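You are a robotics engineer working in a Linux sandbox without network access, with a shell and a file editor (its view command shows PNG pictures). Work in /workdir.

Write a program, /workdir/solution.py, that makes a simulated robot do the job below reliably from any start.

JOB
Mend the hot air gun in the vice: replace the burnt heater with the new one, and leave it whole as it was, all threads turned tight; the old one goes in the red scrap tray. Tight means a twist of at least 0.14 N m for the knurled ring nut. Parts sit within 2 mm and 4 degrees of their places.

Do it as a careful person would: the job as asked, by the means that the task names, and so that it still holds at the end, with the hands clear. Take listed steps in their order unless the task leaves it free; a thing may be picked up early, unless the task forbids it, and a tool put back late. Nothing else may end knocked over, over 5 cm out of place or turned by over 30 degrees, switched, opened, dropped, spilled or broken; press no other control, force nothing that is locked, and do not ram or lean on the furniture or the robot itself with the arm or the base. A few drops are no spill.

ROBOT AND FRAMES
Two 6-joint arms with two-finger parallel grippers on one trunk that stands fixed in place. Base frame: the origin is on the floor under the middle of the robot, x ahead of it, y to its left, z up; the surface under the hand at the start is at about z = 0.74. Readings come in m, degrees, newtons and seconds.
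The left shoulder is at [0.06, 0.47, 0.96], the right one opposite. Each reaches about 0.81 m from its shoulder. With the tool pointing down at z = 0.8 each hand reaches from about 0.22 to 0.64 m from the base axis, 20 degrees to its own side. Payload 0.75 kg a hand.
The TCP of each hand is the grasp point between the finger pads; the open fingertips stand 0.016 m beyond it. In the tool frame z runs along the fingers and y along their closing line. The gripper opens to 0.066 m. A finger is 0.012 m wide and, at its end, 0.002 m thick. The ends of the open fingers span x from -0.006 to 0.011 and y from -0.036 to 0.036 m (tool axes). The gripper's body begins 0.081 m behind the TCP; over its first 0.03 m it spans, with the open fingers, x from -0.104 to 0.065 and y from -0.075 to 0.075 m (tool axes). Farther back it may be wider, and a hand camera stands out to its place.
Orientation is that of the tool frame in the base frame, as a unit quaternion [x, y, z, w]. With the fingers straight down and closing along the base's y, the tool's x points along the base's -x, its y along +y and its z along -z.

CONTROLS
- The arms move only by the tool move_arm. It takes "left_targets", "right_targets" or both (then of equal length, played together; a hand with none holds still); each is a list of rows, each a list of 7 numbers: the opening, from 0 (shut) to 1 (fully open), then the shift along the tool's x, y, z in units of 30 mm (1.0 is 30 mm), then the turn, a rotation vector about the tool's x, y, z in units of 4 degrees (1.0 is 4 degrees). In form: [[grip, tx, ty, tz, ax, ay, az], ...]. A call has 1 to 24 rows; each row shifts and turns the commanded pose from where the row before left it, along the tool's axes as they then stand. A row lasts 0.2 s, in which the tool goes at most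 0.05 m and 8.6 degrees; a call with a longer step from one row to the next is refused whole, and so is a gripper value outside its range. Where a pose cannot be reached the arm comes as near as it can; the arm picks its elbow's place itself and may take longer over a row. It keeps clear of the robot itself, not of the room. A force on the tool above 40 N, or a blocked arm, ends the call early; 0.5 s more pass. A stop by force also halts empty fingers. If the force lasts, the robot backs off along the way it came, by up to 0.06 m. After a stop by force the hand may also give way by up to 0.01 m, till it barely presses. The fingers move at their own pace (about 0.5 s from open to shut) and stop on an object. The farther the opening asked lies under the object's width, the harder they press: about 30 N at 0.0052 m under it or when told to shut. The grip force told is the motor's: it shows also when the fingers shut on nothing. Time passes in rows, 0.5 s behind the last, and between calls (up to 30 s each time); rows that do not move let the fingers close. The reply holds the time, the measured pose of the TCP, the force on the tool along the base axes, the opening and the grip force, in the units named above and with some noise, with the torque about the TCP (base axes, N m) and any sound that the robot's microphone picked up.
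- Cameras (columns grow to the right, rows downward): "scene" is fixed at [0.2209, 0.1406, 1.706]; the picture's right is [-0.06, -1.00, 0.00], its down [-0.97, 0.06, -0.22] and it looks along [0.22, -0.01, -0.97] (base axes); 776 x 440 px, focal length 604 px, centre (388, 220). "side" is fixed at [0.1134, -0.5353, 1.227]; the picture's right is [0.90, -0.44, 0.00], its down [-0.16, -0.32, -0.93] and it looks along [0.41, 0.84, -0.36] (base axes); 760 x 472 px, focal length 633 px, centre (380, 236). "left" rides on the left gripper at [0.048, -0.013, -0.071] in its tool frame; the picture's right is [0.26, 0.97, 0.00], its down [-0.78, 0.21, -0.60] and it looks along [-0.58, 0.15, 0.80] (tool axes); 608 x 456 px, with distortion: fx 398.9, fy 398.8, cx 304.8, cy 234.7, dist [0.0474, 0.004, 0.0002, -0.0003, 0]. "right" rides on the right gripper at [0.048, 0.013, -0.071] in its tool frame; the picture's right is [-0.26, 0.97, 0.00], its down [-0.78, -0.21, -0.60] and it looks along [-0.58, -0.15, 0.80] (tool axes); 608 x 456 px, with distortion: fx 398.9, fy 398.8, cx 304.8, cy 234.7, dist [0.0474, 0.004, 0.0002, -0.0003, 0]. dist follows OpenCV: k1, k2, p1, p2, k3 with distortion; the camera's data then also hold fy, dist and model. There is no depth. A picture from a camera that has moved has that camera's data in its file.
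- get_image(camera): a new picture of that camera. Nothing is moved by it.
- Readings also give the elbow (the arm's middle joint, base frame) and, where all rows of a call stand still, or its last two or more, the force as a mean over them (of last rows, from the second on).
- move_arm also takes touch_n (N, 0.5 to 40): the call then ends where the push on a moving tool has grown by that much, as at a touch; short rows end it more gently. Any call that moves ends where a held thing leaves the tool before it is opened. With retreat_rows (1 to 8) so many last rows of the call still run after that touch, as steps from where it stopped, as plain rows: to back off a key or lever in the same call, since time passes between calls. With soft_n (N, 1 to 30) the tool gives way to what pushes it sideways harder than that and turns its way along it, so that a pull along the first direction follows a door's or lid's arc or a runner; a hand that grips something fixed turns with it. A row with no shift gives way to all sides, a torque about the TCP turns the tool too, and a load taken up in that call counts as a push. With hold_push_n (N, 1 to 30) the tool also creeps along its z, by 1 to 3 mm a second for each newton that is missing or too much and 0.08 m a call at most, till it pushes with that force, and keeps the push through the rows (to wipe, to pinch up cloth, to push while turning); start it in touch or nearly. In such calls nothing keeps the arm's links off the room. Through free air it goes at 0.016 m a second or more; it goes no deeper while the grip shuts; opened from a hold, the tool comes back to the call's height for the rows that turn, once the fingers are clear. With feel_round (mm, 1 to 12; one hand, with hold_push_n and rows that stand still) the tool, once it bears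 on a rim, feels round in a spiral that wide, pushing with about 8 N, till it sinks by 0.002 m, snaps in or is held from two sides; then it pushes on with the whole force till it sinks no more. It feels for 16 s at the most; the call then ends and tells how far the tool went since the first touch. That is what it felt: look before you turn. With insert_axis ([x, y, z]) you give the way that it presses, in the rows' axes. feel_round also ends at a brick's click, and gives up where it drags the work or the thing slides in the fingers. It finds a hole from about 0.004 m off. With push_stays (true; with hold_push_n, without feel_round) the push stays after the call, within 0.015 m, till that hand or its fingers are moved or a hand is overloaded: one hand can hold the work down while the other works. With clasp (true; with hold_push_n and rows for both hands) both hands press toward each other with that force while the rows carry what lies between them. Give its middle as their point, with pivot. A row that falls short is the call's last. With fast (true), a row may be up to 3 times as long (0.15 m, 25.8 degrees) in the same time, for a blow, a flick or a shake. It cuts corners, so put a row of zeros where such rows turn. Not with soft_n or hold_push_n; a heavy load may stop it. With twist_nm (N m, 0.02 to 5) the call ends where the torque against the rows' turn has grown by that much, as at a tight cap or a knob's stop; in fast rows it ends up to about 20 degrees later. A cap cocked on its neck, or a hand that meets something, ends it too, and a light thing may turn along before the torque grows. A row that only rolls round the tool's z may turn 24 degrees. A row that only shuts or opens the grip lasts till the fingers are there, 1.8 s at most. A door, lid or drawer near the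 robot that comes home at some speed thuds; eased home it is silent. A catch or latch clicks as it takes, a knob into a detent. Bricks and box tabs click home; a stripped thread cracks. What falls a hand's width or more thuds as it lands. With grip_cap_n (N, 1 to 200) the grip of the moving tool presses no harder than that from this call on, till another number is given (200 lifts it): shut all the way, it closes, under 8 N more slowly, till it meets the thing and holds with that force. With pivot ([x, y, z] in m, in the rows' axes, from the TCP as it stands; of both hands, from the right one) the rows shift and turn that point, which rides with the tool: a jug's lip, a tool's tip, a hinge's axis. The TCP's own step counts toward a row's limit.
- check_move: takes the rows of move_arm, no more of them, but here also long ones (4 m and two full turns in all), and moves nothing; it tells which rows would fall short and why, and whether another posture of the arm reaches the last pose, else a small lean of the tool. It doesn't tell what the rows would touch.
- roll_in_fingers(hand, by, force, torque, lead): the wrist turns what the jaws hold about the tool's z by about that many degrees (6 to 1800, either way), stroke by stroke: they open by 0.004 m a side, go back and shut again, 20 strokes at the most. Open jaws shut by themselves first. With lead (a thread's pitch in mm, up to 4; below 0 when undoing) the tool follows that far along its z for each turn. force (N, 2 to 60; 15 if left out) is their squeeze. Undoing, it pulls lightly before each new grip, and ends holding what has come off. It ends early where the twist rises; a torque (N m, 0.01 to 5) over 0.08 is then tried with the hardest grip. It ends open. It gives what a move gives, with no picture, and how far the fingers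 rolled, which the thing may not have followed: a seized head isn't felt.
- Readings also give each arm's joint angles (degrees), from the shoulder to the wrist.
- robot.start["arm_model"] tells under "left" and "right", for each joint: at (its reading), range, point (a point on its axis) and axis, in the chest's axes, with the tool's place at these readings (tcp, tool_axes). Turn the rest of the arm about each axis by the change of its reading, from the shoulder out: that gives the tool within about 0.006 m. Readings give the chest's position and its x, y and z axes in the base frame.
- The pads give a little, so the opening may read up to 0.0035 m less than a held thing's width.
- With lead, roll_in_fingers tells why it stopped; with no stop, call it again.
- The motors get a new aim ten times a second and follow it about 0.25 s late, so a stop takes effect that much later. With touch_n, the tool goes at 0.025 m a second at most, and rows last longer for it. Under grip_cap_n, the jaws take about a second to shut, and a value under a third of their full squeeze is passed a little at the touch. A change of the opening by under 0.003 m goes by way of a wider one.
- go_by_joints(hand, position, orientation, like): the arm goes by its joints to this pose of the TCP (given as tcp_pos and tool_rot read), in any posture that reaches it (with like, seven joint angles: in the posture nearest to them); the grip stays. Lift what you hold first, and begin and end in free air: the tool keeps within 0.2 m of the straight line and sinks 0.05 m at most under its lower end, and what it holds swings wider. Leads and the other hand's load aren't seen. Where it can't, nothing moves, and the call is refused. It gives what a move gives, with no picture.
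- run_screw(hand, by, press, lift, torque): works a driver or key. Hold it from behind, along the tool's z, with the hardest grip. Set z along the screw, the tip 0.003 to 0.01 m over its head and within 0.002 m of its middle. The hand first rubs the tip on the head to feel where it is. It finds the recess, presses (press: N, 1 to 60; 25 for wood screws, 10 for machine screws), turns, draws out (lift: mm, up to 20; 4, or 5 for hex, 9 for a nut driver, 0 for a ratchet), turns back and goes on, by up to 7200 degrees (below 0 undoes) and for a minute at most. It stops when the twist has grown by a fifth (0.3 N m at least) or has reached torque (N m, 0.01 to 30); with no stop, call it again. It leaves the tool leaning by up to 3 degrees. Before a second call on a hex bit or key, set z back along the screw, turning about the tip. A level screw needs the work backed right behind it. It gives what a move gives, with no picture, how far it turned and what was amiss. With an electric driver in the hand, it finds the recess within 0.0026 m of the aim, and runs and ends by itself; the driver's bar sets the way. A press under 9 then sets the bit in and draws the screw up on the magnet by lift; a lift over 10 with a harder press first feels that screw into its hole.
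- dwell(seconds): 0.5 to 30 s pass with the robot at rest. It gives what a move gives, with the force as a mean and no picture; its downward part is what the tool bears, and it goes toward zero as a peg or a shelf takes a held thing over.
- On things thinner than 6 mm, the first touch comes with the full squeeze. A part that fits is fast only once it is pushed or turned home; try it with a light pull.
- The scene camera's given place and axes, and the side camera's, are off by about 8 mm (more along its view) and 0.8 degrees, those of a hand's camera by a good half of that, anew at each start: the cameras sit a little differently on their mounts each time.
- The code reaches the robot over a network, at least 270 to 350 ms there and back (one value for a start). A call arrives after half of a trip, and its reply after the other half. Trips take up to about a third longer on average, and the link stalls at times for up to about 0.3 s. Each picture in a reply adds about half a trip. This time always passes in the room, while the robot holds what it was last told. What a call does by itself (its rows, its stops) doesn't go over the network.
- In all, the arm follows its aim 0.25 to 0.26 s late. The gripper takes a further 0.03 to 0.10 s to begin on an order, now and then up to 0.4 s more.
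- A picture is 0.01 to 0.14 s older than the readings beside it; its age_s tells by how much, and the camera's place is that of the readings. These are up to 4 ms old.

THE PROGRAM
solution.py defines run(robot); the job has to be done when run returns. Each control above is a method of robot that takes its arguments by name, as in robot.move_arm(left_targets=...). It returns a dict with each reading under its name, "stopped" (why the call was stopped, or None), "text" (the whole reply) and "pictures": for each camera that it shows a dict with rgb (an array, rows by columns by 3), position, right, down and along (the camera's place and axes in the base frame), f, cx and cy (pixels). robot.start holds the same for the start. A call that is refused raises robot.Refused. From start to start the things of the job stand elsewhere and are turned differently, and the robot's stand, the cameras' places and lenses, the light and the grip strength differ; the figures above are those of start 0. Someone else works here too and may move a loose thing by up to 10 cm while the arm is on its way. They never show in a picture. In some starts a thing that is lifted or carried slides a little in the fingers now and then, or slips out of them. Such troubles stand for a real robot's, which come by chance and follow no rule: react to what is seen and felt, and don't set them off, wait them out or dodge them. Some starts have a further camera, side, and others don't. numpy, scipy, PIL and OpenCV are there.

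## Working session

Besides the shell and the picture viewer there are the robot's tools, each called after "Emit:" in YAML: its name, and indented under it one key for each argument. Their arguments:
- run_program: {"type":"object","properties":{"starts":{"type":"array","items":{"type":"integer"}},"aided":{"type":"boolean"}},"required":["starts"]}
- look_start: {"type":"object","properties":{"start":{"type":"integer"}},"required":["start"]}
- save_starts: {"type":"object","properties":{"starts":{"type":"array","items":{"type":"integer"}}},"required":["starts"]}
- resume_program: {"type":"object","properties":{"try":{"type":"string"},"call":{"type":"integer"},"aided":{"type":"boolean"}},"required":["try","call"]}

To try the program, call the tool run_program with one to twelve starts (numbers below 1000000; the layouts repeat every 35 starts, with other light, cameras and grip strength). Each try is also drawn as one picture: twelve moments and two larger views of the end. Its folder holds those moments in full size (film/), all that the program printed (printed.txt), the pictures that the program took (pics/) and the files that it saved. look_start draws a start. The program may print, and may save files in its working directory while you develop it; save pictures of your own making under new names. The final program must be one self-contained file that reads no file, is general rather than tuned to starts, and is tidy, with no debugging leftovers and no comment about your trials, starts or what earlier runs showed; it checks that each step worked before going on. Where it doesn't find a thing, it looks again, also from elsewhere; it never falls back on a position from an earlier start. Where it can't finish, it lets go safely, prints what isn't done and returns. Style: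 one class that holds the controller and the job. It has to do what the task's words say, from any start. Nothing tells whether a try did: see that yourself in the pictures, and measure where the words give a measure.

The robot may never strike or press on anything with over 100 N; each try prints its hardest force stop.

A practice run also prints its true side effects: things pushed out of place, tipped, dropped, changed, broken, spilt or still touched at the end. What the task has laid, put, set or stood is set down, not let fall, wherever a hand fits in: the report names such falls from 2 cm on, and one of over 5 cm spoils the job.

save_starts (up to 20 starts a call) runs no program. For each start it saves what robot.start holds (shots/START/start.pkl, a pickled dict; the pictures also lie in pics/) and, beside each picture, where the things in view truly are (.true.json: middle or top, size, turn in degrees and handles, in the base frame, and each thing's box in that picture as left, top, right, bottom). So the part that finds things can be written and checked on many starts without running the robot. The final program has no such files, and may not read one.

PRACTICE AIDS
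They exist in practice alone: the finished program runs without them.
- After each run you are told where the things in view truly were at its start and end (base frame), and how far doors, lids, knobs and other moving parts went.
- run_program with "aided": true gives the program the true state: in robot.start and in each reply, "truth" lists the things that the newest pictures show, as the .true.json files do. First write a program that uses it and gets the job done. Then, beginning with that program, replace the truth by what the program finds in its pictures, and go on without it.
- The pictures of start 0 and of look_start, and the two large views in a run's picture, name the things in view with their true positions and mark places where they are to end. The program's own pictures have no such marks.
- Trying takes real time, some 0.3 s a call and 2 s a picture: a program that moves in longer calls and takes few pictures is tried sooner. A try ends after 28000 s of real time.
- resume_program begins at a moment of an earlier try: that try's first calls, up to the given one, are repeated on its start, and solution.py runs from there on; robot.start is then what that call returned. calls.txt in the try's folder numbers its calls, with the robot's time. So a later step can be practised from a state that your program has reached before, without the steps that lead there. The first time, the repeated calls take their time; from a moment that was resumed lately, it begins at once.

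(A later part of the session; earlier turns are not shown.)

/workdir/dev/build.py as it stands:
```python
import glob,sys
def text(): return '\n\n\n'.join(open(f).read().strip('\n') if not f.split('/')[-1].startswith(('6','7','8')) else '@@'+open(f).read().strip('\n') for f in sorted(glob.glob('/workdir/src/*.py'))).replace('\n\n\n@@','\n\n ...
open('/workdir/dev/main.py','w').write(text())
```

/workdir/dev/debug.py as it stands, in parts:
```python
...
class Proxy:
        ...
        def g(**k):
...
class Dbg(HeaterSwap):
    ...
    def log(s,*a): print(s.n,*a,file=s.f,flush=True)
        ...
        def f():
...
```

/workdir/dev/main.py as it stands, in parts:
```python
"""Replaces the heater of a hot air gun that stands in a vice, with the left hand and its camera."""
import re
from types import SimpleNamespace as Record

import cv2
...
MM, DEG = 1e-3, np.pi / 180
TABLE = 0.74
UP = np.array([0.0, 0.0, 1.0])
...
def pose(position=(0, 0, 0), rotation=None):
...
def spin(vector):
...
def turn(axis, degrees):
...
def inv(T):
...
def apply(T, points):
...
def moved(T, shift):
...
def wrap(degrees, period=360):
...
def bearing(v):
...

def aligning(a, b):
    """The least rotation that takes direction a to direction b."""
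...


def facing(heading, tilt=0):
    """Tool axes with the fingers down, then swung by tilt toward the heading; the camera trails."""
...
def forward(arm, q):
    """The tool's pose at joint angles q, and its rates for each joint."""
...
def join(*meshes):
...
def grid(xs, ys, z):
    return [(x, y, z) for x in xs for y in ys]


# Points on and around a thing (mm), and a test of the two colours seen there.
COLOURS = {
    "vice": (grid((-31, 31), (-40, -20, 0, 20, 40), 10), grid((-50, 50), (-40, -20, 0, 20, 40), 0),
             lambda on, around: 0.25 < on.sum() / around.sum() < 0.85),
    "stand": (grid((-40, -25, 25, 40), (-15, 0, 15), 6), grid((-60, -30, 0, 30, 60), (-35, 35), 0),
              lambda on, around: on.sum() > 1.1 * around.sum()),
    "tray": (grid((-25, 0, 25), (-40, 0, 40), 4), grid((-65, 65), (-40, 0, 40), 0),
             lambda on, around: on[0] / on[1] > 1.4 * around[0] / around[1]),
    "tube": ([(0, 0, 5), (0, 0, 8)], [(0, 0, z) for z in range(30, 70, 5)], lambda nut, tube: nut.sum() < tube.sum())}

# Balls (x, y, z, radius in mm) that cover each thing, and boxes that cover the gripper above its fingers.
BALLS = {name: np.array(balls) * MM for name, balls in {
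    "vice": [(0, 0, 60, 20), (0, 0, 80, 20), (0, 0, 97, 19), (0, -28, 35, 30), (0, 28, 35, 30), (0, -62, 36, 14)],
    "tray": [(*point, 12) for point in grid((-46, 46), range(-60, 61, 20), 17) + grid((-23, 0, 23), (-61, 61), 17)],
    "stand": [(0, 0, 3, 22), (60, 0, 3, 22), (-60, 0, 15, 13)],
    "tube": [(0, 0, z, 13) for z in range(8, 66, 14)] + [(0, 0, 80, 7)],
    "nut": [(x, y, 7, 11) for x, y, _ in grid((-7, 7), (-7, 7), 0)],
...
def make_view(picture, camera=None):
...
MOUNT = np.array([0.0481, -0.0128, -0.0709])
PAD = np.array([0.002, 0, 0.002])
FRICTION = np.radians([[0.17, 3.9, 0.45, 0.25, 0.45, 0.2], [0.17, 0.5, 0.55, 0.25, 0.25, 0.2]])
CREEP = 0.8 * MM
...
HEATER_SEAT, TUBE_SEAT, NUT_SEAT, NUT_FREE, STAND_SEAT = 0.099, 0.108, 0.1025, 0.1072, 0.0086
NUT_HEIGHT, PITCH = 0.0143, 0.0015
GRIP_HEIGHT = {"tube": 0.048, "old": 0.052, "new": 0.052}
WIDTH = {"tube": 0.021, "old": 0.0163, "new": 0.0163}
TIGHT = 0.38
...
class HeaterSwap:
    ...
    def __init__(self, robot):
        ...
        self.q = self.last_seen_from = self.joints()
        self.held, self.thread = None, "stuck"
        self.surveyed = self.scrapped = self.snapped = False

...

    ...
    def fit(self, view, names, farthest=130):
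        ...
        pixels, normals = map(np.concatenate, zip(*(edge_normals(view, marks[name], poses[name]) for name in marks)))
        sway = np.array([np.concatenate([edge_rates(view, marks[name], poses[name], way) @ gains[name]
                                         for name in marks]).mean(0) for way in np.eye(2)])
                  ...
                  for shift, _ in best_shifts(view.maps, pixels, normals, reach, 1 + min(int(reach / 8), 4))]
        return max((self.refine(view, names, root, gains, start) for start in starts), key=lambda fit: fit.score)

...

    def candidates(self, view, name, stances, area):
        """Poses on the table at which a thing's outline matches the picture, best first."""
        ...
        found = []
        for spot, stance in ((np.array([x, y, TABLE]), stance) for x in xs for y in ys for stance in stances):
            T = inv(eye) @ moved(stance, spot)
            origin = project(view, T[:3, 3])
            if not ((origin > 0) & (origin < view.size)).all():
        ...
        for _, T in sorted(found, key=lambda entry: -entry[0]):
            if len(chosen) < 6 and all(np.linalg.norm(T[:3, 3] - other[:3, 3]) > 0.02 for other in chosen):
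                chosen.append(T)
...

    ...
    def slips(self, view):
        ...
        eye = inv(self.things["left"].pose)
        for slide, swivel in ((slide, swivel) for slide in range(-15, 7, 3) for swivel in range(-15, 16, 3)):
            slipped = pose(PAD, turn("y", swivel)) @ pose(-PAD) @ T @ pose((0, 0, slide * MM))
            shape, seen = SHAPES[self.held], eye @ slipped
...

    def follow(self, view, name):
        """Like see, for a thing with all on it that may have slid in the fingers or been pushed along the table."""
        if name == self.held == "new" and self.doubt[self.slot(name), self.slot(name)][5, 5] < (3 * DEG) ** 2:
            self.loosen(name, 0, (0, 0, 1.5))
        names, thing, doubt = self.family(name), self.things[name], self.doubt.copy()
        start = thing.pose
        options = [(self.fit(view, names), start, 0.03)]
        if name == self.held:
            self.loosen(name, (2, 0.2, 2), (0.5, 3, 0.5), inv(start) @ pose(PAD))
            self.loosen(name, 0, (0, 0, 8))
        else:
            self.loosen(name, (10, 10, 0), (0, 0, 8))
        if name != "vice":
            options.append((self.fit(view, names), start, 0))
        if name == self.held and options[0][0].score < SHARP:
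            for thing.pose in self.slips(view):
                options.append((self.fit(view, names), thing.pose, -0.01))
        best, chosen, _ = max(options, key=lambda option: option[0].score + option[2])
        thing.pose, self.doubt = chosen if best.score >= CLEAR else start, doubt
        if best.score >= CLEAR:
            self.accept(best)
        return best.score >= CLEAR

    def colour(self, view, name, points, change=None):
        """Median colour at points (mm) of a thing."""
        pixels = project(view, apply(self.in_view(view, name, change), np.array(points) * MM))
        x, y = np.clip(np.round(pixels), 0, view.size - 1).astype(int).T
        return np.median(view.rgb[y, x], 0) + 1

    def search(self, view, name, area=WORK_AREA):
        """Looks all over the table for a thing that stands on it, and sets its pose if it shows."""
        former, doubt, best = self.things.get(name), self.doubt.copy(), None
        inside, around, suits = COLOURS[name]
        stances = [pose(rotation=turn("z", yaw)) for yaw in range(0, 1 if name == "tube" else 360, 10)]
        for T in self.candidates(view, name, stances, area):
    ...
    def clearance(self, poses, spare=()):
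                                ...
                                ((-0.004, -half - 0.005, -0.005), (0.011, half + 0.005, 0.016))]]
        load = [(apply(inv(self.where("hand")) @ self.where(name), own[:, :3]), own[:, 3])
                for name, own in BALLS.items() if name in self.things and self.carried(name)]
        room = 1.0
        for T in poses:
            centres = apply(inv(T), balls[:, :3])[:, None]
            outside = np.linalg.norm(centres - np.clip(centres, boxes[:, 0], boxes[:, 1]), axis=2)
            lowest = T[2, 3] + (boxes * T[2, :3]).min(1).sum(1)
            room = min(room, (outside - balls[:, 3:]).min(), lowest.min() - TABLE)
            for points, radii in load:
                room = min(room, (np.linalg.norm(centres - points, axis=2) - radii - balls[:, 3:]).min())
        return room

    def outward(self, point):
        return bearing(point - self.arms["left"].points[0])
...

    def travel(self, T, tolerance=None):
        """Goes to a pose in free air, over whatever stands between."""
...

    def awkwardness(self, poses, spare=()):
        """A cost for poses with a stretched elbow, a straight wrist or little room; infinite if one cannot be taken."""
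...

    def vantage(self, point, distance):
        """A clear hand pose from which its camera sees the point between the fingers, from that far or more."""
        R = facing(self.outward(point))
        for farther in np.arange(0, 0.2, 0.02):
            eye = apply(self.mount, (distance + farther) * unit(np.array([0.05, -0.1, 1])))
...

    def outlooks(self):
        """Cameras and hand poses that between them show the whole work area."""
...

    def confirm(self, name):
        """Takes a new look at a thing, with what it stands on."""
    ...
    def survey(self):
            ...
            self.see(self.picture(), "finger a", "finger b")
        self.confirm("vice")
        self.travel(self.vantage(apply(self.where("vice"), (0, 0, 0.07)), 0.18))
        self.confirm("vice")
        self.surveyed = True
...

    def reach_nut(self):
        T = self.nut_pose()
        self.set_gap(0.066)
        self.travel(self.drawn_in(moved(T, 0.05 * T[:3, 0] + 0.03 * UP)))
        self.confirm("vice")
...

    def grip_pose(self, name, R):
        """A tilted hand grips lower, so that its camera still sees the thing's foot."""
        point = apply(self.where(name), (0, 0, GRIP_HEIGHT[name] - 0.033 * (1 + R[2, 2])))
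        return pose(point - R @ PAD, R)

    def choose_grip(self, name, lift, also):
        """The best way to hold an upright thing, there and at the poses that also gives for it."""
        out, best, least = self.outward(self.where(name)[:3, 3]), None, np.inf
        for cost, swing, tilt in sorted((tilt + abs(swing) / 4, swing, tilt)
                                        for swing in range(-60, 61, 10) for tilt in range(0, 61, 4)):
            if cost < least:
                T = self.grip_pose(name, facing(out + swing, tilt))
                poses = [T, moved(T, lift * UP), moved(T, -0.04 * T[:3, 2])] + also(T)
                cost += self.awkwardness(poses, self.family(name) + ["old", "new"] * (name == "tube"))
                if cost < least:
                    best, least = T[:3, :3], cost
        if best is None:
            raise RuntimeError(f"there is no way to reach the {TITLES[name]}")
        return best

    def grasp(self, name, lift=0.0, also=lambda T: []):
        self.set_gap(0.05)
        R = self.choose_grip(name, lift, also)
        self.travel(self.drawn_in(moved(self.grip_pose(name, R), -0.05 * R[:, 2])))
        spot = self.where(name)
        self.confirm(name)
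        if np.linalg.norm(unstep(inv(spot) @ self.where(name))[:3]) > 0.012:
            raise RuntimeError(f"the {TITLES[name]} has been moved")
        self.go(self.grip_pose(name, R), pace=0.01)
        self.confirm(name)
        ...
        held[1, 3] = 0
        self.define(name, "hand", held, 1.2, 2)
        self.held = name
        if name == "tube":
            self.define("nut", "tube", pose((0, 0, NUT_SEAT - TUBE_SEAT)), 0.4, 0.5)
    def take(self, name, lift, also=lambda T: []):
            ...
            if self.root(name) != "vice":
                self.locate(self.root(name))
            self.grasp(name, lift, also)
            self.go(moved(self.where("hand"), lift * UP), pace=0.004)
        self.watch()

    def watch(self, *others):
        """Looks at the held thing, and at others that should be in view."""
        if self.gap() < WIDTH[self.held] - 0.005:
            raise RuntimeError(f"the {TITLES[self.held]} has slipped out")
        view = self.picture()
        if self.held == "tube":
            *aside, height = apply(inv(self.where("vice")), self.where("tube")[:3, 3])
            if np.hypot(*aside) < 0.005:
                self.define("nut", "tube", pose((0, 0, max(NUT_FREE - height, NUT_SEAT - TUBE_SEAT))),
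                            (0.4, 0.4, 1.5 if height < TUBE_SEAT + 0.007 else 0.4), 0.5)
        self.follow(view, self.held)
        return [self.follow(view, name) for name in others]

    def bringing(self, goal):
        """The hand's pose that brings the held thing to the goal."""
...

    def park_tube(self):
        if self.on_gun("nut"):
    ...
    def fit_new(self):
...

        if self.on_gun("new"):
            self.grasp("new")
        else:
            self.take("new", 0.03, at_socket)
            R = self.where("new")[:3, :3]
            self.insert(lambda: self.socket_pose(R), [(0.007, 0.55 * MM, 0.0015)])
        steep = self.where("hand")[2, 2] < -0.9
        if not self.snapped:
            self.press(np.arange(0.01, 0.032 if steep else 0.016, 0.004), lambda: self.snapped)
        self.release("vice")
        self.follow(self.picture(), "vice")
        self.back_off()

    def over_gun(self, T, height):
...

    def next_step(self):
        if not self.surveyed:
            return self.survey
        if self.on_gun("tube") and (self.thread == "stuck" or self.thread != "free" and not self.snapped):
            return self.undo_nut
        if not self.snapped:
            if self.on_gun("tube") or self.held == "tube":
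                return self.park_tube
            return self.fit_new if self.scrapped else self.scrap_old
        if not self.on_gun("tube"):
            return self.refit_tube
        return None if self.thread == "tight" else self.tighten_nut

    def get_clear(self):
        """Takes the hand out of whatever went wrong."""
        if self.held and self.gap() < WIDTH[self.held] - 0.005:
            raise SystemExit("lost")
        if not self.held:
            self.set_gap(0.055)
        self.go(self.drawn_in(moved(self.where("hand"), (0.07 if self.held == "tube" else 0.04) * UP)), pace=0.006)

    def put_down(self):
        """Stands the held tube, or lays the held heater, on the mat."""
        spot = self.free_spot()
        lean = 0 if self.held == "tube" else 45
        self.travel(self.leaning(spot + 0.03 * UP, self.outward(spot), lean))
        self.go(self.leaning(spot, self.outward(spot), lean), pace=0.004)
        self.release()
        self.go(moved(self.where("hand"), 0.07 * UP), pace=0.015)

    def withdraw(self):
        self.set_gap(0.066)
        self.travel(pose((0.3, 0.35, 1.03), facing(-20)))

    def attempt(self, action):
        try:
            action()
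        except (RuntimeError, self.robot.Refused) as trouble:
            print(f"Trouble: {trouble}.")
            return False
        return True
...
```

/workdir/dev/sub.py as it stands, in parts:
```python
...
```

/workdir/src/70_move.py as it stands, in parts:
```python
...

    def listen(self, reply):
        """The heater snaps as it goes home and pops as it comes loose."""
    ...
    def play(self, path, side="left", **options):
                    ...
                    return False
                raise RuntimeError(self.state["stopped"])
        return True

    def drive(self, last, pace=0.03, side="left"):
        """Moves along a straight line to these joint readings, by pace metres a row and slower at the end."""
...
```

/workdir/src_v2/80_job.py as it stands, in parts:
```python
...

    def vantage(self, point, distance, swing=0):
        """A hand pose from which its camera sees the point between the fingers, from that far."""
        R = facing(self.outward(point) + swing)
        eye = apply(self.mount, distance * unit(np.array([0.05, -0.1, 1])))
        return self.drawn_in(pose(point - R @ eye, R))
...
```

View /workdir/pics/z.png

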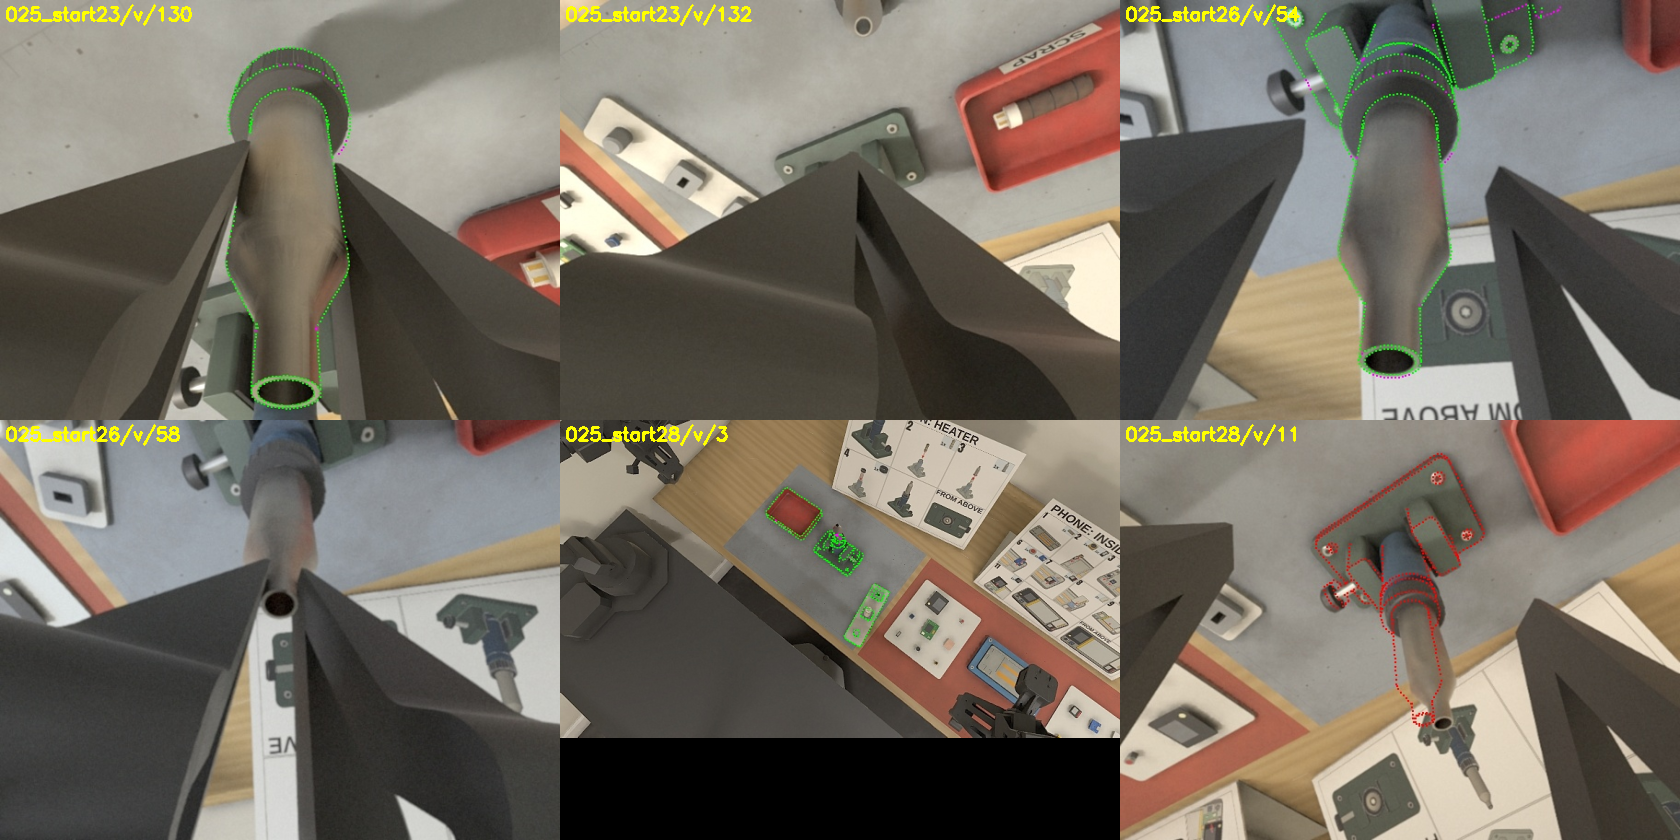

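```bash
cd /workdir; cp dev/main.py /tmp/main_old.py; python3 - <<'E'
import sys; sys.path.insert(0,'dev')
from sub import *
between('60','        sway = np.array(','        return max((self.refine','''        rates = np.stack([np.concatenate([edge_rates(view, marks[name], poses[name], way) @ gains[name] for name in marks])
                          for way in np.eye(2)], 1)
        starts = likely_starts(view, pixels, normals, rates, farthest)
''')
s=open('src/40_vision.py').read()
s+='''

def likely_starts(view, pixels, normals, rates, farthest):
    """Changes that bring the points near edges; rates holds their pixels for a standard deviation of each unknown."""
    sway = rates.mean(0)
    spread = sway @ sway.T + 0.5 * np.eye(2)
    shifting = np.linalg.solve(spread, sway).T
    reach = np.clip(3.5 * np.sqrt(np.linalg.eigvalsh(spread)[1]), 4, farthest)
    count = 1 + min(int(reach / 8), 4)
    starts = [shifting @ shift for shift, _ in best_shifts(view.maps, pixels, normals, reach, count)]
    # Where the outline may also be much distorted, sample the chief ways of that.
    still = np.eye(len(shifting)) - shifting @ sway
    _, sizes, ways = np.linalg.svd(np.einsum("ni,nik->nk", normals, rates @ still), full_matrices=False)
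    samples = int(min((sizes ** 2).mean() * len(sizes) / len(pixels) * 4, 60)) * (count > 2)
    offers = []
    for warp in np.random.default_rng(0).normal(0, 1.3, (samples, len(ways[:4]))) @ ways[:4] @ still.T:
        shift, score = best_shifts(view.maps, np.clip(pixels + rates @ warp, 0, view.size - 2), normals, reach, 1)[0]
        offers.append((score, warp + shifting @ shift))
    return starts + [start for _, start in sorted(offers, key=lambda offer: -offer[0])[:3]]
'''
open('src/40_vision.py','w').write(s)
E
python3 dev/build.py; cat > /tmp/first.py <<'E'
import sys,time; sys.path.insert(0,'/workdir/dev'); sys.path.insert(0,'/tmp')
from off import *
import main_old
o=[]
for d in sorted(glob.glob('/workdir/runs/02[1245]_*')):
    run=d.split('/')[-1]
    J,v=state(run+'/' if 0 else run,11) if not glob.glob(d+'?') else (None,None)
    if J is None:
        snap,raw,cam=pickle.load(open(f'{d}/v/11.pkl','rb')); J=HeaterSwap.__new__(HeaterSwap); J.__dict__.update(snap); v=make_view(raw,cam)
    K=main_old.HeaterSwap.__new__(main_old.HeaterSwap); K.__dict__.update(J.__dict__)
    t0=time.time(); a=K.fit(v,J.family('vice')); t1=time.time(); b=J.fit(v,J.family('vice')); t2=time.time()
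    o.append(f"{run.split('start')[1]}:{a.score:.2f}/{b.score:.2f}")
print(' '.join(o),t1-t0,t2-t1)
E
python3 /tmp/first.py
```

```text
Traceback (most recent call last):
  File "/tmp/first.py", line 7, in <module>
    J,v=state(run+'/' if 0 else run,11) if not glob.glob(d+'?') else (None,None)
        ~~~~~^^^^^^^^^^^^^^^^^^^^^^^^^^
  File "/workdir/dev/off.py", line 7, in state
    snap,raw,cam=pickle.load(open(f'{d}/v/{n}.pkl','rb'))
                             ~~~~^^^^^^^^^^^^^^^^^^^^^^^
FileNotFoundError: [Errno 2] No such file or directory: '/workdir/runs/021_start0/v/11.pkl'
```

```bash
cd /workdir; cat > /tmp/first.py <<'E'
import sys,time; sys.path.insert(0,'/workdir/dev'); sys.path.insert(0,'/tmp')
from off import *
import main_old
o=[]
for d in sorted(glob.glob('/workdir/runs/02[1245]_*')):
    run=d.split('/')[-1]; n=int([l for l in open(d+'/log.txt') if 'vice:' in l][0].split()[0])
    snap,raw,cam=pickle.load(open(f'{d}/v/{n}.pkl','rb')); J=HeaterSwap.__new__(HeaterSwap); J.__dict__.update(snap); v=make_view(raw,cam)
    K=main_old.HeaterSwap.__new__(main_old.HeaterSwap); K.__dict__.update(J.__dict__)
    t0=time.time(); a=K.fit(v,J.family('vice')); t1=time.time(); b=J.fit(v,J.family('vice')); t2=time.time()
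    o.append(f"{run.split('start')[1]}:{a.score:.2f}/{b.score:.2f}s{b.strain:.0f}")
print(' '.join(o),t1-t0,t2-t1)
E
python3 /tmp/first.py
```

```text
0:0.75/0.76s7 14:0.77/0.77s4 17:0.76/0.76s7 24:0.75/0.75s3 4:0.75/0.75s4 8:0.76/0.77s4 1:0.76/0.76s4 14:0.77/0.77s4 17:0.75/0.76s7 2:0.78/0.78s2 3:0.77/0.77s2 5:0.76/0.76s1 6:0.76/0.76s4 7:0.77/0.77s2 10:0.62/0.76s3 11:0.75/0.76s2 12:0.72/0.72s5 13:0.77/0.77s4 15:0.76/0.77s3 16:0.75/0.76s2 18:0.76/0.77s5 19:0.76/0.76s3 20:0.76/0.76s1 9:0.77/0.77s2 21:0.58/0.75s10 22:0.75/0.75s2 23:0.76/0.76s2 25:0.76/0.76s2 26:0.72/0.72s3 27:0.77/0.77s2 28:0.48/0.75s9 29:0.75/0.75s4 30:0.75/0.76s2 31:0.76/0.76s2 32:0.74/0.74s3 33:0.75/0.75s4 0.3813345432281494 0.6970477104187012
```

```bash
cd /workdir; cat > /tmp/first2.py <<'E'
import sys,time; sys.path.insert(0,'/workdir/dev'); sys.path.insert(0,'/tmp')
from off import *
import copy
rng=np.random.default_rng(1); o=[]
for d in sorted(glob.glob('/workdir/runs/02[45]_*')):
    run=d.split('/')[-1]; n=int([l for l in open(d+'/log.txt') if 'vice:' in l][0].split()[0])
    snap,raw,cam=pickle.load(open(f'{d}/v/{n}.pkl','rb')); J=HeaterSwap.__new__(HeaterSwap); J.__dict__.update(snap); v=make_view(raw,cam)
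    D=J.doubt.copy(); J.accept(J.fit(v,J.family('vice'))); J.doubt=D
    w,V=np.linalg.eigh(D); root=V*np.sqrt(np.maximum(w,0))
    for k in range(4):
        K=copy.deepcopy(J); K.accept(Record(change=root@rng.normal(0,1.3,len(w)),doubt=D)); f=K.fit(v,K.family('vice')); o.append(f.score)
print(np.round(np.sort(o)[:20]*100),len(o))
E
time python3 /tmp/first2.py
```

```text
[46. 49. 51. 56. 57. 58. 65. 67. 67. 68. 68. 68. 68. 69. 69. 69. 70. 70. 70. 70.] 88
real	1m16.863s
user	2m15.193s
sys	0m0.350s
```

```bash
cd /workdir; cat > /tmp/reach.py <<'E'
import sys,time; sys.path.insert(0,'/workdir/dev')
from off import *
J,v=state('025_start23',122); J.offsets[:]=0; print(J.arms['left'].limits.T/DEG)
def row(p,t,sw):
    o=''
    for s in sw:
        q=J.posture(pose(p,facing(J.outward(np.array(p))+s,t)),12); o+='.' if q is None else str(min(9,int(min(q[4],q[2])/DEG/10)))
    return o
sw=range(-180,180,10)
print(' '*22+''.join('0' if s==0 else '|' if s%90==0 else ' ' for s in sw))
for g in((.405,.205),(.405,.105),(.455,.105),(.505,.155),(.505,.105)):
    for t in(50,): print(f'gun {g} {t}'.ljust(21),row((*g,.74+.099+.04),t,sw))
    p=(g[0]-.12,g[1]+.06)
    print(f'  pick t-40'.ljust(21),row((*p,.755),-40,sw))
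    print(f'  pick t0'.ljust(21),row((*p,.758),0,sw))
    print(f'  stand t50'.ljust(21),row((*p,.775),50,sw))
E
python3 /tmp/reach.py
```

```text
Traceback (most recent call last):
  File "/tmp/reach.py", line 3, in <module>
    J,v=state('025_start23',122); J.offsets[:]=0; print(J.arms['left'].limits.T/DEG)
        ~~~~~^^^^^^^^^^^^^^^^^^^
  File "/workdir/dev/off.py", line 7, in state
    snap,raw,cam=pickle.load(open(f'{d}/v/{n}.pkl','rb'))
                             ~~~~^^^^^^^^^^^^^^^^^^^^^^^
FileNotFoundError: [Errno 2] No such file or directory: '/workdir/runs/025_start23/v/122.pkl'
```

```bash
cd /workdir; sed -i "s/,122)/,124)/" /tmp/reach.py; python3 /tmp/reach.py
```

```text
[[-175. -104.    2. -175. -105. -175.]
 [ 175.   70.  178.  175.  126.  175.]]
                      |        |        0        |        
gun (0.405, 0.205) 50 ...456678876544321.123445678876654..
  pick t-40           .43333444556667777777776665544433334
  pick t0             .22222222222222222222222222222222222
  stand t50           ..888877665554.........455566778888.
gun (0.405, 0.105) 50 ......346776544321.123445677643.....
  pick t-40           .22333445566778877777887766554433322
  pick t0             .33333333333333333333333333333333333
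  stand t50           ..777888766554444...444455667888777.
gun (0.455, 0.105) 50 ........456665432...234556654.......
  pick t-40           .22233445667777666666677776654433222
  pick t0             .44444444444444444444444444444444444
  stand t50           .5566778776554433...3344556778776655
gun (0.505, 0.155) 50 ........356765432...234567653.......
  pick t-40           .22233445667777666666677776654433222
  pick t0             .44444444444444444444444444444444444
  stand t50           .5556778776554433...3344556778776555
gun (0.505, 0.105) 50 .........35665432...23456653........
  pick t-40           .12233455677765554445556777655433221
  pick t0             .44444444444444444444444444444444444
  stand t50           ....45678765544333.33344556787654...
```

```bash
cd /workdir; cp -r src src_v4; python3 - <<'E'
import sys; sys.path.insert(0,'dev')
from sub import *
# ---- models
sub('30','''    "tube": ([(0, 0, 5), (0, 0, 8)], [(0, 0, z) for z in range(30, 70, 5)], lambda nut, tube: nut.sum() < tube.sum())}
''','''    "tube": (along(5, 8), along(*range(30, 70, 5)), lambda nut, tube: nut.sum() < tube.sum()),
    "old": (along(30, 35, 45, 50), along(11, 14), lambda body, base: body.sum() < 0.65 * base.sum()),
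    "new": (along(30, 35, 45, 50), along(11, 14), lambda body, base: body.sum() > 0.65 * base.sum())}
''')
sub('30','''    return [(x, y, z) for x in xs for y in ys]
''','''    return [(x, y, z) for x in xs for y in ys]


def along(*heights):
    return [(0, 0, z) for z in heights]


def all_round(height=0, tilt=0):
    return [pose((0, 0, height * MM), turn("z", yaw) @ turn("y", tilt)) for yaw in range(0, 360, 10)]


# The ways in which each thing can rest on the table.
STANCES = {**dict.fromkeys(("vice", "stand", "tray"), all_round()), **dict.fromkeys(("old", "new"), all_round(11, 90)),
           "tube": [np.eye(4)] + all_round(19, 96)}
''')
sub('30','''    "stand": [(0, 0, 3, 22), (60, 0, 3, 22), (-60, 0, 15, 13)],''','''    "stand": [(*point, 10) for point in grid((-6, 6, 54, 66), (-8, 8), 9) + [(-60, 0, 17)]],''')
sub('10','''def aligning(a, b):''','''def lies(T):
    return T[2, 2] < 0.8


def aligning(a, b):''')
sub('50','''NUT_HEIGHT, PITCH = 0.0143, 0.0015
''','''NUT_HEIGHT, PITCH = 0.0143, 0.0015
SEATS = {"tube": {"vice": TUBE_SEAT}, "old": {"vice": HEATER_SEAT}, "new": {"vice": HEATER_SEAT, "stand": STAND_SEAT}}
''')
sub('50','''        self.held, self.thread = None, "stuck"
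''','''        self.held = self.lost = self.spot = None
        self.thread = "stuck"
''')
# ---- seeing
sub('61','''        for slide, swivel in ((slide, swivel) for slide in range(-15, 7, 3) for swivel in range(-15, 16, 3)):
''','''        for slide, swivel in product(range(-15 if self.grips() else -54, 7, 3), range(-15, 16, 3)):
''')
sub('10','import re\n','import re\nfrom itertools import product\n')
between('61','    def follow(','    def colour','''    def follow(self, view, name):
        """Like see, for a thing with all on it that may have slid in the fingers or been pushed along the table."""
        twist = np.sqrt(self.doubt[self.slot(name), self.slot(name)][5, 5]) / DEG
        if name == self.held == "new" and twist < 3:
            self.loosen(name, 0, (0, 0, 1.5))
        names, thing, doubt = self.family(name), self.things[name], self.doubt.copy()
        start, others = thing.pose, []
        options = [(self.fit(view, names), start, 0.03)]
        if name == self.held:
            self.loosen(name, (2, 0.2, 2), (0.5, 3, 0.5), inv(start) @ pose(PAD))
            self.loosen(name, 0, (0, 0, 8))
            others = [start] + (self.slips(view) if options[0][0].score < SHARP else [])
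        elif name != "vice":
            self.loosen(name, (10, 10, 0), (0, 0, 8), pose(rotation=start[:3, :3].T))
            others = [start]
        for thing.pose in others:
            options.append((self.fit(view, names), thing.pose, 0 if thing.pose is start else -0.01))
        best, chosen, _ = max(options, key=lambda option: option[0].score + option[2])
        thing.pose, self.doubt = chosen if best.score >= CLEAR else start, doubt
        if best.score >= CLEAR:
            self.accept(best)
        return best.score >= CLEAR

    def find_twist(self, view):
        """Tells by its plug how the lying new heater is turned about its axis."""
        thing, options = self.things["new"], []
        self.loosen("new", 0, (0, 0, 10))
        for thing.pose in [thing.pose @ pose(rotation=turn("z", twist)) for twist in range(0, 180, 15)]:
            options.append((self.fit(view, ["new"]), thing.pose))
        best, thing.pose = max(options, key=lambda option: option[0].score)
        if best.score >= CLEAR:
            self.accept(best)

''')
between('61','    def search(',None,'''    def suppose(self, name, parent, T):
        """Sets a rough pose for a thing in a seat or on the table."""
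        self.define(name, parent, T, 0, (0, 0, 20 * lies(T)))
        spreads = ((1, 1, 4), 2) if parent else ((30, 30, 5), (8, 8, 6)) if lies(T) else ((30, 30, 0.3), (0.1, 0.1, 6))
        self.loosen(name, *spreads, pose((0, 0, 0.035 * lies(T)), T[:3, :3].T))
        if name == "tube":
            self.define("nut", "tube", np.eye(4), (0.4, 0.4, 6 if lies(T) else 1.5), 1)

    def search(self, view, name, area=WORK_AREA):
        """Looks for a thing in its seats and all over the table, and sets its pose if it shows."""
        things, doubt, best = dict(self.things), self.doubt.copy(), Record(score=CLEAR, things=None)
        inside, around, suits = COLOURS[name]
        places = [(parent, pose((0, 0, height))) for parent, height in SEATS.get(name, {}).items()]
        for parent, T in places + [(None, T) for T in self.candidates(view, name, area)]:
            self.suppose(name, parent, T)
            fit = self.fit(view, self.family(name), farthest=4 if parent is None else 40)
            if fit.score > best.score and suits(*(self.colour(view, name, points, fit.change) for points in (inside, around))):
                best, best.things = fit, dict(self.things)
        self.things, self.doubt = best.things or things, doubt
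        if best.things:
            self.accept(best)
        return best.things is not None
''')
sub('60','def candidates(self, view, name, stances, area):','def candidates(self, view, name, area):')
sub('60','''        for spot, stance in ((np.array([x, y, TABLE]), stance) for x in xs for y in ys for stance in stances):
            T = inv(eye) @ moved(stance, spot)
''','''        for x, y, stance in product(xs, ys, STANCES[name]):
            T = inv(eye) @ moved(stance, (x, y, TABLE))
''')
sub('60','''            if len(chosen) < 6 and all(np.linalg.norm(T[:3, 3] - other[:3, 3]) > 0.02 for other in chosen):''',
'''            if len(chosen) < 8 and all(np.linalg.norm(T[:3, 3] - other[:3, 3]) > 0.02 for other in chosen):''')
# ---- moving
sub('70','''    def listen(self''','''    def grips(self):
        """Whether the fingers are as far apart as the held thing is thick."""
        return self.gap() > WIDTH[self.held] - 0.005

    def listen(self''')
between('71','        load = [','    def outward','''        load = [(apply(inv(self.where("hand")) @ self.where(name), own[:, :3]), own[:, 3])
                for name, own in BALLS.items() if name in self.things and self.carried(name)]
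        room = 1.0
        for T in poses:
            centres = apply(inv(T), balls[:, :3])[:, None]
            outside = np.linalg.norm(centres - np.clip(centres, boxes[:, 0], boxes[:, 1]), axis=2)
            lowest = T[2, 3] + (boxes[:3] * T[2, :3]).min(1).sum(1)
            room = min(room, (outside - balls[:, 3:]).min(), lowest.min() - TABLE)
            for points, radii in load:
                room = min(room, (np.linalg.norm(centres - points, axis=2) - radii - balls[:, 3:]).min())
        return room

''')
between('71','    def travel(','    def awkwardness','''    def sweep(self, stops):
        """Poses that the hand passes on its way through these."""
        arm, poses = self.arms["left"], []
        a, first = self.where("hand")[:3, 3], self.q
        for b, last in ((stop[:3, 3], self.need_posture(stop)) for stop in stops):
            poses += [pose(a + share * (b - a), forward(arm, first + share * (last - first) + self.offsets)[0][:3, :3])
                      for share in np.linspace(0.1, 1, 16)]
            a, first = b, last
        return poses

    def travel(self, T):
        """Goes to a pose in free air, over whatever stands between."""
        here = self.where("hand")
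        wanted = min(0.02, 0.8 * self.clearance([here, T]))
        swings = self.held and here[:3, 2] @ T[:3, 2] < 0.5
        best, best_room = [T], -1.0
        for level in np.r_[TABLE + 0.09 if swings else 0, max(here[2, 3], T[2, 3]) + np.arange(0, 0.2, 0.02)]:
            stops = [self.drawn_in(moved(end, UP * (level - end[2, 3]))) for end in (here, T) if level > end[2, 3]] + [T]
            if all(self.reachable(stop, 5) for stop in stops) and (room := self.clearance(self.sweep(stops))) > best_room:
                best, best_room = stops, room
            if best_room >= wanted:
                break
        for stop in best:
            self.go(stop)

''')
# ---- finding
between('80','    def vantage','        for farther','''    def vantage(self, point, distance, swing=0):
        """A clear hand pose from which its camera sees the point between the fingers, from that far or more."""
        R = facing(self.outward(point) + np.clip(wrap(swing), -160, 160))
''')
between('80','    def outlooks','    def confirm','''    def outlooks(self, spot):
        """Cameras and hand poses that show first the ground about a spot, then the whole work area."""
        for swing in () if spot is None else (0, 70, -70):
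            yield "left", self.vantage(np.array([*spot[:2], TABLE + 0.03]), 0.33, swing)
        yield "scene", pose((0.3, 0.47, 1.0), facing(0))
        for y in (0.15, -0.03, 0.33):
            yield "left", self.vantage(np.array([0.44, y, TABLE]), 0.42)

    def discover(self, *names, near=None):
        """Searches from one outlook after another until all the named things have shown."""
        for camera, T in self.outlooks(near):
            self.travel(T)
            view = self.picture(camera)
            if self.surveyed:
                self.follow(view, "vice")
            names = [name for name in names if not self.search(view, name)]
            if not names:
                return
        raise RuntimeError(f"the {TITLES[names[0]]} was not found")

    def locate(self, name):
        """Looks from near by at a thing, a lying one from its foot end, and around for it if it is not there."""
        for _ in range(3):
            T = self.where(self.root(name))
            point = self.where(name)[:3, 3] + 0.03 * T[:3, 2]
            self.travel(self.vantage(point, 0.15, bearing(T[:3, 2]) - self.outward(point)) if lies(T)
                        else self.vantage(point, 0.22))
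            view = self.picture()
            if self.follow(view, self.root(name)):
                if name == "new" and lies(T):
                    self.find_twist(view)
                return
            self.discover(self.root(name), near=point)
        raise RuntimeError(f"the {TITLES[name]} was not found")

''')
sub('80','''        self.confirm("vice")
        self.travel(self.vantage(apply(self.where("vice"), (0, 0, 0.07)), 0.18))
''','''        for distance, enough in ((0.3, 0.66), (0.33, 0.64), (0.25, 0.6), (0.38, 0.55)):
            self.travel(self.vantage(apply(self.where("vice"), (0, 0, 0.05)), distance))
            fit = self.fit(self.picture(), self.family("vice"))
            if fit.score > enough:
                self.accept(fit)
                break
            if fit.score > 0.4:
                self.accept(Record(change=fit.change, doubt=self.doubt))
        self.travel(self.vantage(apply(self.where("vice"), (0, 0, 0.07)), 0.18))
''')
sub('81','''    def reach_nut(self):
''','''    def reach_nut(self):
        if not self.on_gun("nut"):
            self.define("nut", "vice", pose((0, 0, NUT_FREE)), (0.4, 0.4, 1.5), 1)
''')
# ---- carrying
between('82','    def grip_pose','    def grasp','''    def grip_pose(self, name, R):
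        """A tilted hand grips nearer to the foot, which its camera must see; no fingertip gets under a lying thing."""
        own = self.where(name)
        point = apply(own, (0, 0, GRIP_HEIGHT[name] - min(0.033 * (1 + own[:3, 2] @ R[:, 2]), 0.013)))
        T = pose(point - R @ PAD, R)
        depth = point[2] - apply(T, FINGERTIP)[:, 2].min()
        return moved(T, lies(own) * max(depth - WIDTH[name] / 2 + MM, 0) * UP)

    def choose_grip(self, name, lift, also):
        """The best way to hold a thing: one that stands also at the poses that also gives, one that lies to right it."""
        own, best, least = self.where(name), None, np.inf
        if lies(own):
            ways = [(abs(tilt - 90) if name == "old" else 2 * tilt, bearing(own[:3, 2]), tilt - np.arccos(own[2, 2]) / DEG)
                    for tilt in range(50, 121, 4)]
        else:
            ways = [(tilt + abs(swing) / 4, self.outward(own[:3, 3]) + swing, tilt)
                    for swing in range(-60, 61, 10) for tilt in range(0, 61, 4)]
        for cost, heading, tilt in sorted(ways):
            if cost < least:
                T = self.grip_pose(name, facing(heading, tilt))
                poses = [T, moved(T, lift * UP), moved(T, -0.04 * T[:3, 2])] + ([] if lies(own) else also(T))
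                cost += self.awkwardness(poses, self.family(name) + ["old", "new"] * (name == "tube" and not lies(own)))
                if cost < least:
                    best, least = T[:3, :3], cost
        if best is None:
            raise RuntimeError(f"there is no way to reach the {TITLES[name]}")
        return best

''')
sub('50','PAD = np.array([0.002, 0, 0.002])\n','PAD, FINGERTIP = np.array([0.002, 0, 0.002]), np.array([(-0.001, 0, 0.016), (0.009, 0, 0.016)])\n')
sub('82','        self.set_gap(0.05)\n','        self.set_gap(WIDTH[name] + 0.016 if lies(self.where(name)) else 0.05)\n')
sub('82','''        self.define(name, "hand", held, 1.2, 2)
        self.held = name
''','''        self.held, self.spot = name, self.where(name)[:3, 3]
        self.define(name, "hand", held, 1.2, (2, 2, 7 if lies(self.where(name)) else 2))
''')
sub('82','                self.locate(self.root(name))\n','                self.locate(name)\n')
sub('82','''        if self.gap() < WIDTH[self.held] - 0.005:
            raise RuntimeError(f"the {TITLES[self.held]} has slipped out")
        view = self.picture()
        if self.held == "tube":
            *aside, height = apply(inv(self.where("vice")), self.where("tube")[:3, 3])
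            if np.hypot(*aside) < 0.005:
                self.define("nut", "tube", pose((0, 0, max(NUT_FREE - height, NUT_SEAT - TUBE_SEAT))),
                            (0.4, 0.4, 1.5 if height < TUBE_SEAT + 0.007 else 0.4), 0.5)
''','''        if self.gap() < 0.004:
            raise RuntimeError(f"the {TITLES[self.held]} has slipped out")
        view, self.spot = self.picture(), self.where(self.held)[:3, 3]
        if self.held == "tube" and (height := self.over_seat("tube")) < 0.02:
            self.define("nut", "tube", pose((0, 0, max(NUT_FREE - height, NUT_SEAT) - TUBE_SEAT)),
                        (0.4, 0.4, 1.5 if height < 0.007 else 0.4), 0.5)
''')
sub('82','''    def bringing(self''','''    def over_seat(self, name):
        """How high a part is over its seat on the gun; infinite if it is elsewhere."""
        *aside, height = apply(inv(self.where("vice")), self.where(name)[:3, 3])
        return height - SEATS[name]["vice"] if np.hypot(*aside) < 0.005 else np.inf

    def bringing(self''')
between('82','    def park_tube',None,'''    def lay_pose(self, point, heading, lean):
        """The hand's pose that sets the held thing on a surface, about a point and leaning back from a heading."""
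        way, sine = turn("z", heading), np.sin(lean * DEG)
        rise = (0.018 if self.held == "tube" else 0.0095) * sine ** 4
        goal = self.upright(point + 0.027 * sine * way[:, 0] + rise * UP, heading)
        goal[:3, :3] = spin(-lean * DEG * way[:, 1]) @ goal[:3, :3]
        return self.bringing(goal)

    def choose_lay(self, point, headings, spare=()):
        """The best of the headings, given with their costs, and a lean: the tube upright if it can be, a heater low."""
        leans = {0: 0, -90: 200} if self.held == "tube" else {-90: 0, 50: 0, 45: 10, 40: 20, 35: 30}

        def cost(way):
            poses = [self.lay_pose(point + height * UP, *way) for height in (0, 0.05)]
            swing = wrap(way[0] - self.outward(point))
            return self.awkwardness(poses, spare) + abs(swing) / 9 + headings[way[0]] + leans[way[1]]
        return min(product(headings, leans), key=cost)

    def put_down(self):
        """Sets the held thing down on the mat. What does not stand there is looked for before it is taken again."""
        name, spot = self.held, self.free_spot()
        heading, lean = self.choose_lay(spot, {self.outward(spot) + swing: 0 for swing in range(-120, 121, 20)})
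        self.travel(self.lay_pose(spot + 0.03 * UP, heading, lean))
        self.watch()
        self.go(self.lay_pose(spot - 0.002 * UP, heading, lean), pace=0.004)
        self.release(gap=0.035 if lean else 0.045)
        if lean:
            self.lose(name, spot)
        else:
            self.define("tube", None, pose((*self.where("tube")[:2, 3], TABLE)), (2, 2, 0.3), 0.5)
            self.define("nut", "tube", np.eye(4), 0.4, 0.5)
            self.follow(self.picture(), "tube")
        self.go(moved(self.where("hand"), 0.07 * UP), pace=0.015)

    def park_tube(self):
        if self.on_gun("nut"):
            self.define("nut", "tube", inv(self.where("tube")) @ self.where("nut"), 0.5, 1)
        self.take("tube", 0.075)
        if not self.scrapped and "old" not in self.things:
            self.define("old", "vice", pose((0, 0, HEATER_SEAT)), 0.5, (1, 1, 3))
        self.put_down()

    def scrap_old(self):
        def bottom(height=0.0):
            return apply(self.where("tray"), (0, 0, 0.004 + height))

        if self.held == "old":
            self.locate("tray")
        self.take("old", 0.03)
        across = bearing(self.where("tray")[:3, 0])
        way = self.choose_lay(bottom(), {across: 15, across + 90: 0, across + 180: 15, across + 270: 0}, ["tray"])
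        self.travel(self.lay_pose(bottom(0.05), *way))
        for height in (0.02, 0):
            if not self.watch("tray")[0]:
                raise RuntimeError("the scrap tray is not where it was")
            self.go(self.lay_pose(bottom(height), *way), pace=0.006)
        self.release(gap=0.035)
        del self.things["old"]
        self.scrapped = True
        self.go(moved(self.where("hand"), 0.06 * UP), pace=0.015)
''')
sub('83','''            R = self.where("new")[:3, :3]
            self.insert(lambda: self.socket_pose(R), [(0.007, 0.55 * MM, 0.0015)])
''','''            R = min((self.where("vice")[:3, :3] @ turn("z", yaw) for yaw in (0, 180)), key=effort)
            if effort(R) == np.inf:
                return self.put_down()
            self.insert(lambda: self.socket_pose(R), [(0.007, 0.55 * MM, 0.0015)])
''')
sub('83','''        if self.on_gun("new"):
            self.grasp("new")
''','''        def effort(R):
            poses = [self.bringing(self.socket_pose(R, height)) for height in (0.035, 0.015)]
            swing = wrap(bearing(poses[0][:3, 1]) - 90 - self.outward(poses[0][:3, 3]))
            return self.awkwardness(poses, ["vice"]) + abs(swing) if poses[0][2, 2] < -0.4 else np.inf

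        if self.on_gun("new") and self.over_seat("new") < 0.004:
            self.grasp("new")
''')
sub('83','''        self.release("vice")
        self.define("nut", "vice", pose((0, 0, NUT_FREE)), (0.4, 0.4, 1.5), 1)
        self.follow(self.picture(), "vice")
''','''        self.leave_tube()

    def leave_tube(self):
        self.release("vice")
        self.define("nut", "tube", pose((0, 0, NUT_FREE - TUBE_SEAT)), (0.4, 0.4, 1.5), 1)
        self.follow(self.picture(), "vice")
''')
between('84','    def next_step','    def withdraw','''    def next_step(self):
        if not self.surveyed:
            return self.survey
        if self.lost:
            return self.find_lost
        if self.on_gun("tube") and (self.thread == "stuck" or self.thread != "free" and not self.snapped):
            return self.undo_nut
        if lies(self.where("tube")) or not self.snapped and (self.on_gun("tube") or self.held == "tube"):
            return self.park_tube
        if not self.snapped:
            return self.fit_new if self.scrapped else self.scrap_old
        if not self.on_gun("tube") or self.thread == "free" and self.over_seat("tube") > 0.002:
            return self.refit_tube
        return None if self.thread == "tight" else self.tighten_nut

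    def lose(self, name, spot):
        for member in self.family(name):
            del self.things[member]
        self.held, self.lost, self.spot = None, name, spot

    def find_lost(self):
        """Finds the part that left the fingers. The burnt heater may stay if it fell into the tray."""
        name = self.lost
        self.set_gap(0.066)
        self.discover(name, near=self.spot)
        self.locate(name)
        self.lost = None
        if name == "old" and (abs(apply(inv(self.where("tray")) @ self.where("old"), (0, 0, 0.033))) < (0.045, 0.06, 0.02)).all():
            del self.things["old"]
            self.scrapped = True

    def get_clear(self):
        """Takes the hand out of whatever went wrong."""
        if self.held and self.gap() < 0.004:
            self.lose(self.held, (2 * self.spot + self.where(self.held)[:3, 3]) / 3)
        elif self.held and not self.grips():
            # It has slid until the fingers caught a thinner end.
            self.watch("vice")
            if self.held != "tube" or self.over_seat("tube") > 0.056:
                return self.put_down()
            self.go(moved(self.where("hand"), -self.over_seat("tube") * UP), pace=0.004)
            self.leave_tube()
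        if not self.held:
            self.set_gap(0.055)
        self.go(self.drawn_in(moved(self.where("hand"), (0.07 if self.held == "tube" else 0.04) * UP)), pace=0.006)

''')
sub('82','''            self.go(moved(self.where("hand"), lift * UP), pace=0.004)
        self.watch()
''','''            self.go(moved(self.where("hand"), lift * UP), pace=0.004)
        self.watch()
''')
sub('70','''                raise RuntimeError(self.state["stopped"])
''','''                raise RuntimeError(self.state["stopped"])
            if self.held and self.opening == 0 and not self.grips():
                raise RuntimeError(f"the {TITLES[self.held]} has slipped")
''')
E
python3 dev/build.py; python3 -c "import sys; sys.path.insert(0,'dev'); import main"; sed -n '/def play/,/return True/p' src/70_move.py | tail -22
```

```text
        for T in path:
            change = unstep(inv(self.aims[side]) @ T)
            most = 23 if abs(change[:5]).max() < 1e-7 else 8
            n = int(max(np.linalg.norm(change[:3]) / 0.045, np.linalg.norm(change[3:]) / DEG / most)) + 1
            rows += [[opening, *(spin(-change[3:] * i / n) @ change[:3] / n / 0.03), *(change[3:] / n / DEG / 4)]
                     for i in range(n)]
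            self.aims[side] = T
        for i in range(0, len(rows), 24):
            try:
                self.state = self.robot.move_arm(**{f"{side}_targets": np.array(rows[i:i + 24]).tolist()}, **options)
            except self.robot.Refused as refusal:
                self.state = {**self.state, "stopped": f"blocked: {refusal}", "text": ""}
            self.q = self.joints()
            self.listen(self.state)
            if self.state["stopped"]:
                self.aims[side] = self.reading(side)
                if "twist_nm" in options and not re.search("force|blocked|left the tool", self.state["stopped"]):
                    return False
                raise RuntimeError(self.state["stopped"])
            if self.held and self.opening == 0 and not self.grips():
                raise RuntimeError(f"the {TITLES[self.held]} has slipped")
        return True
```

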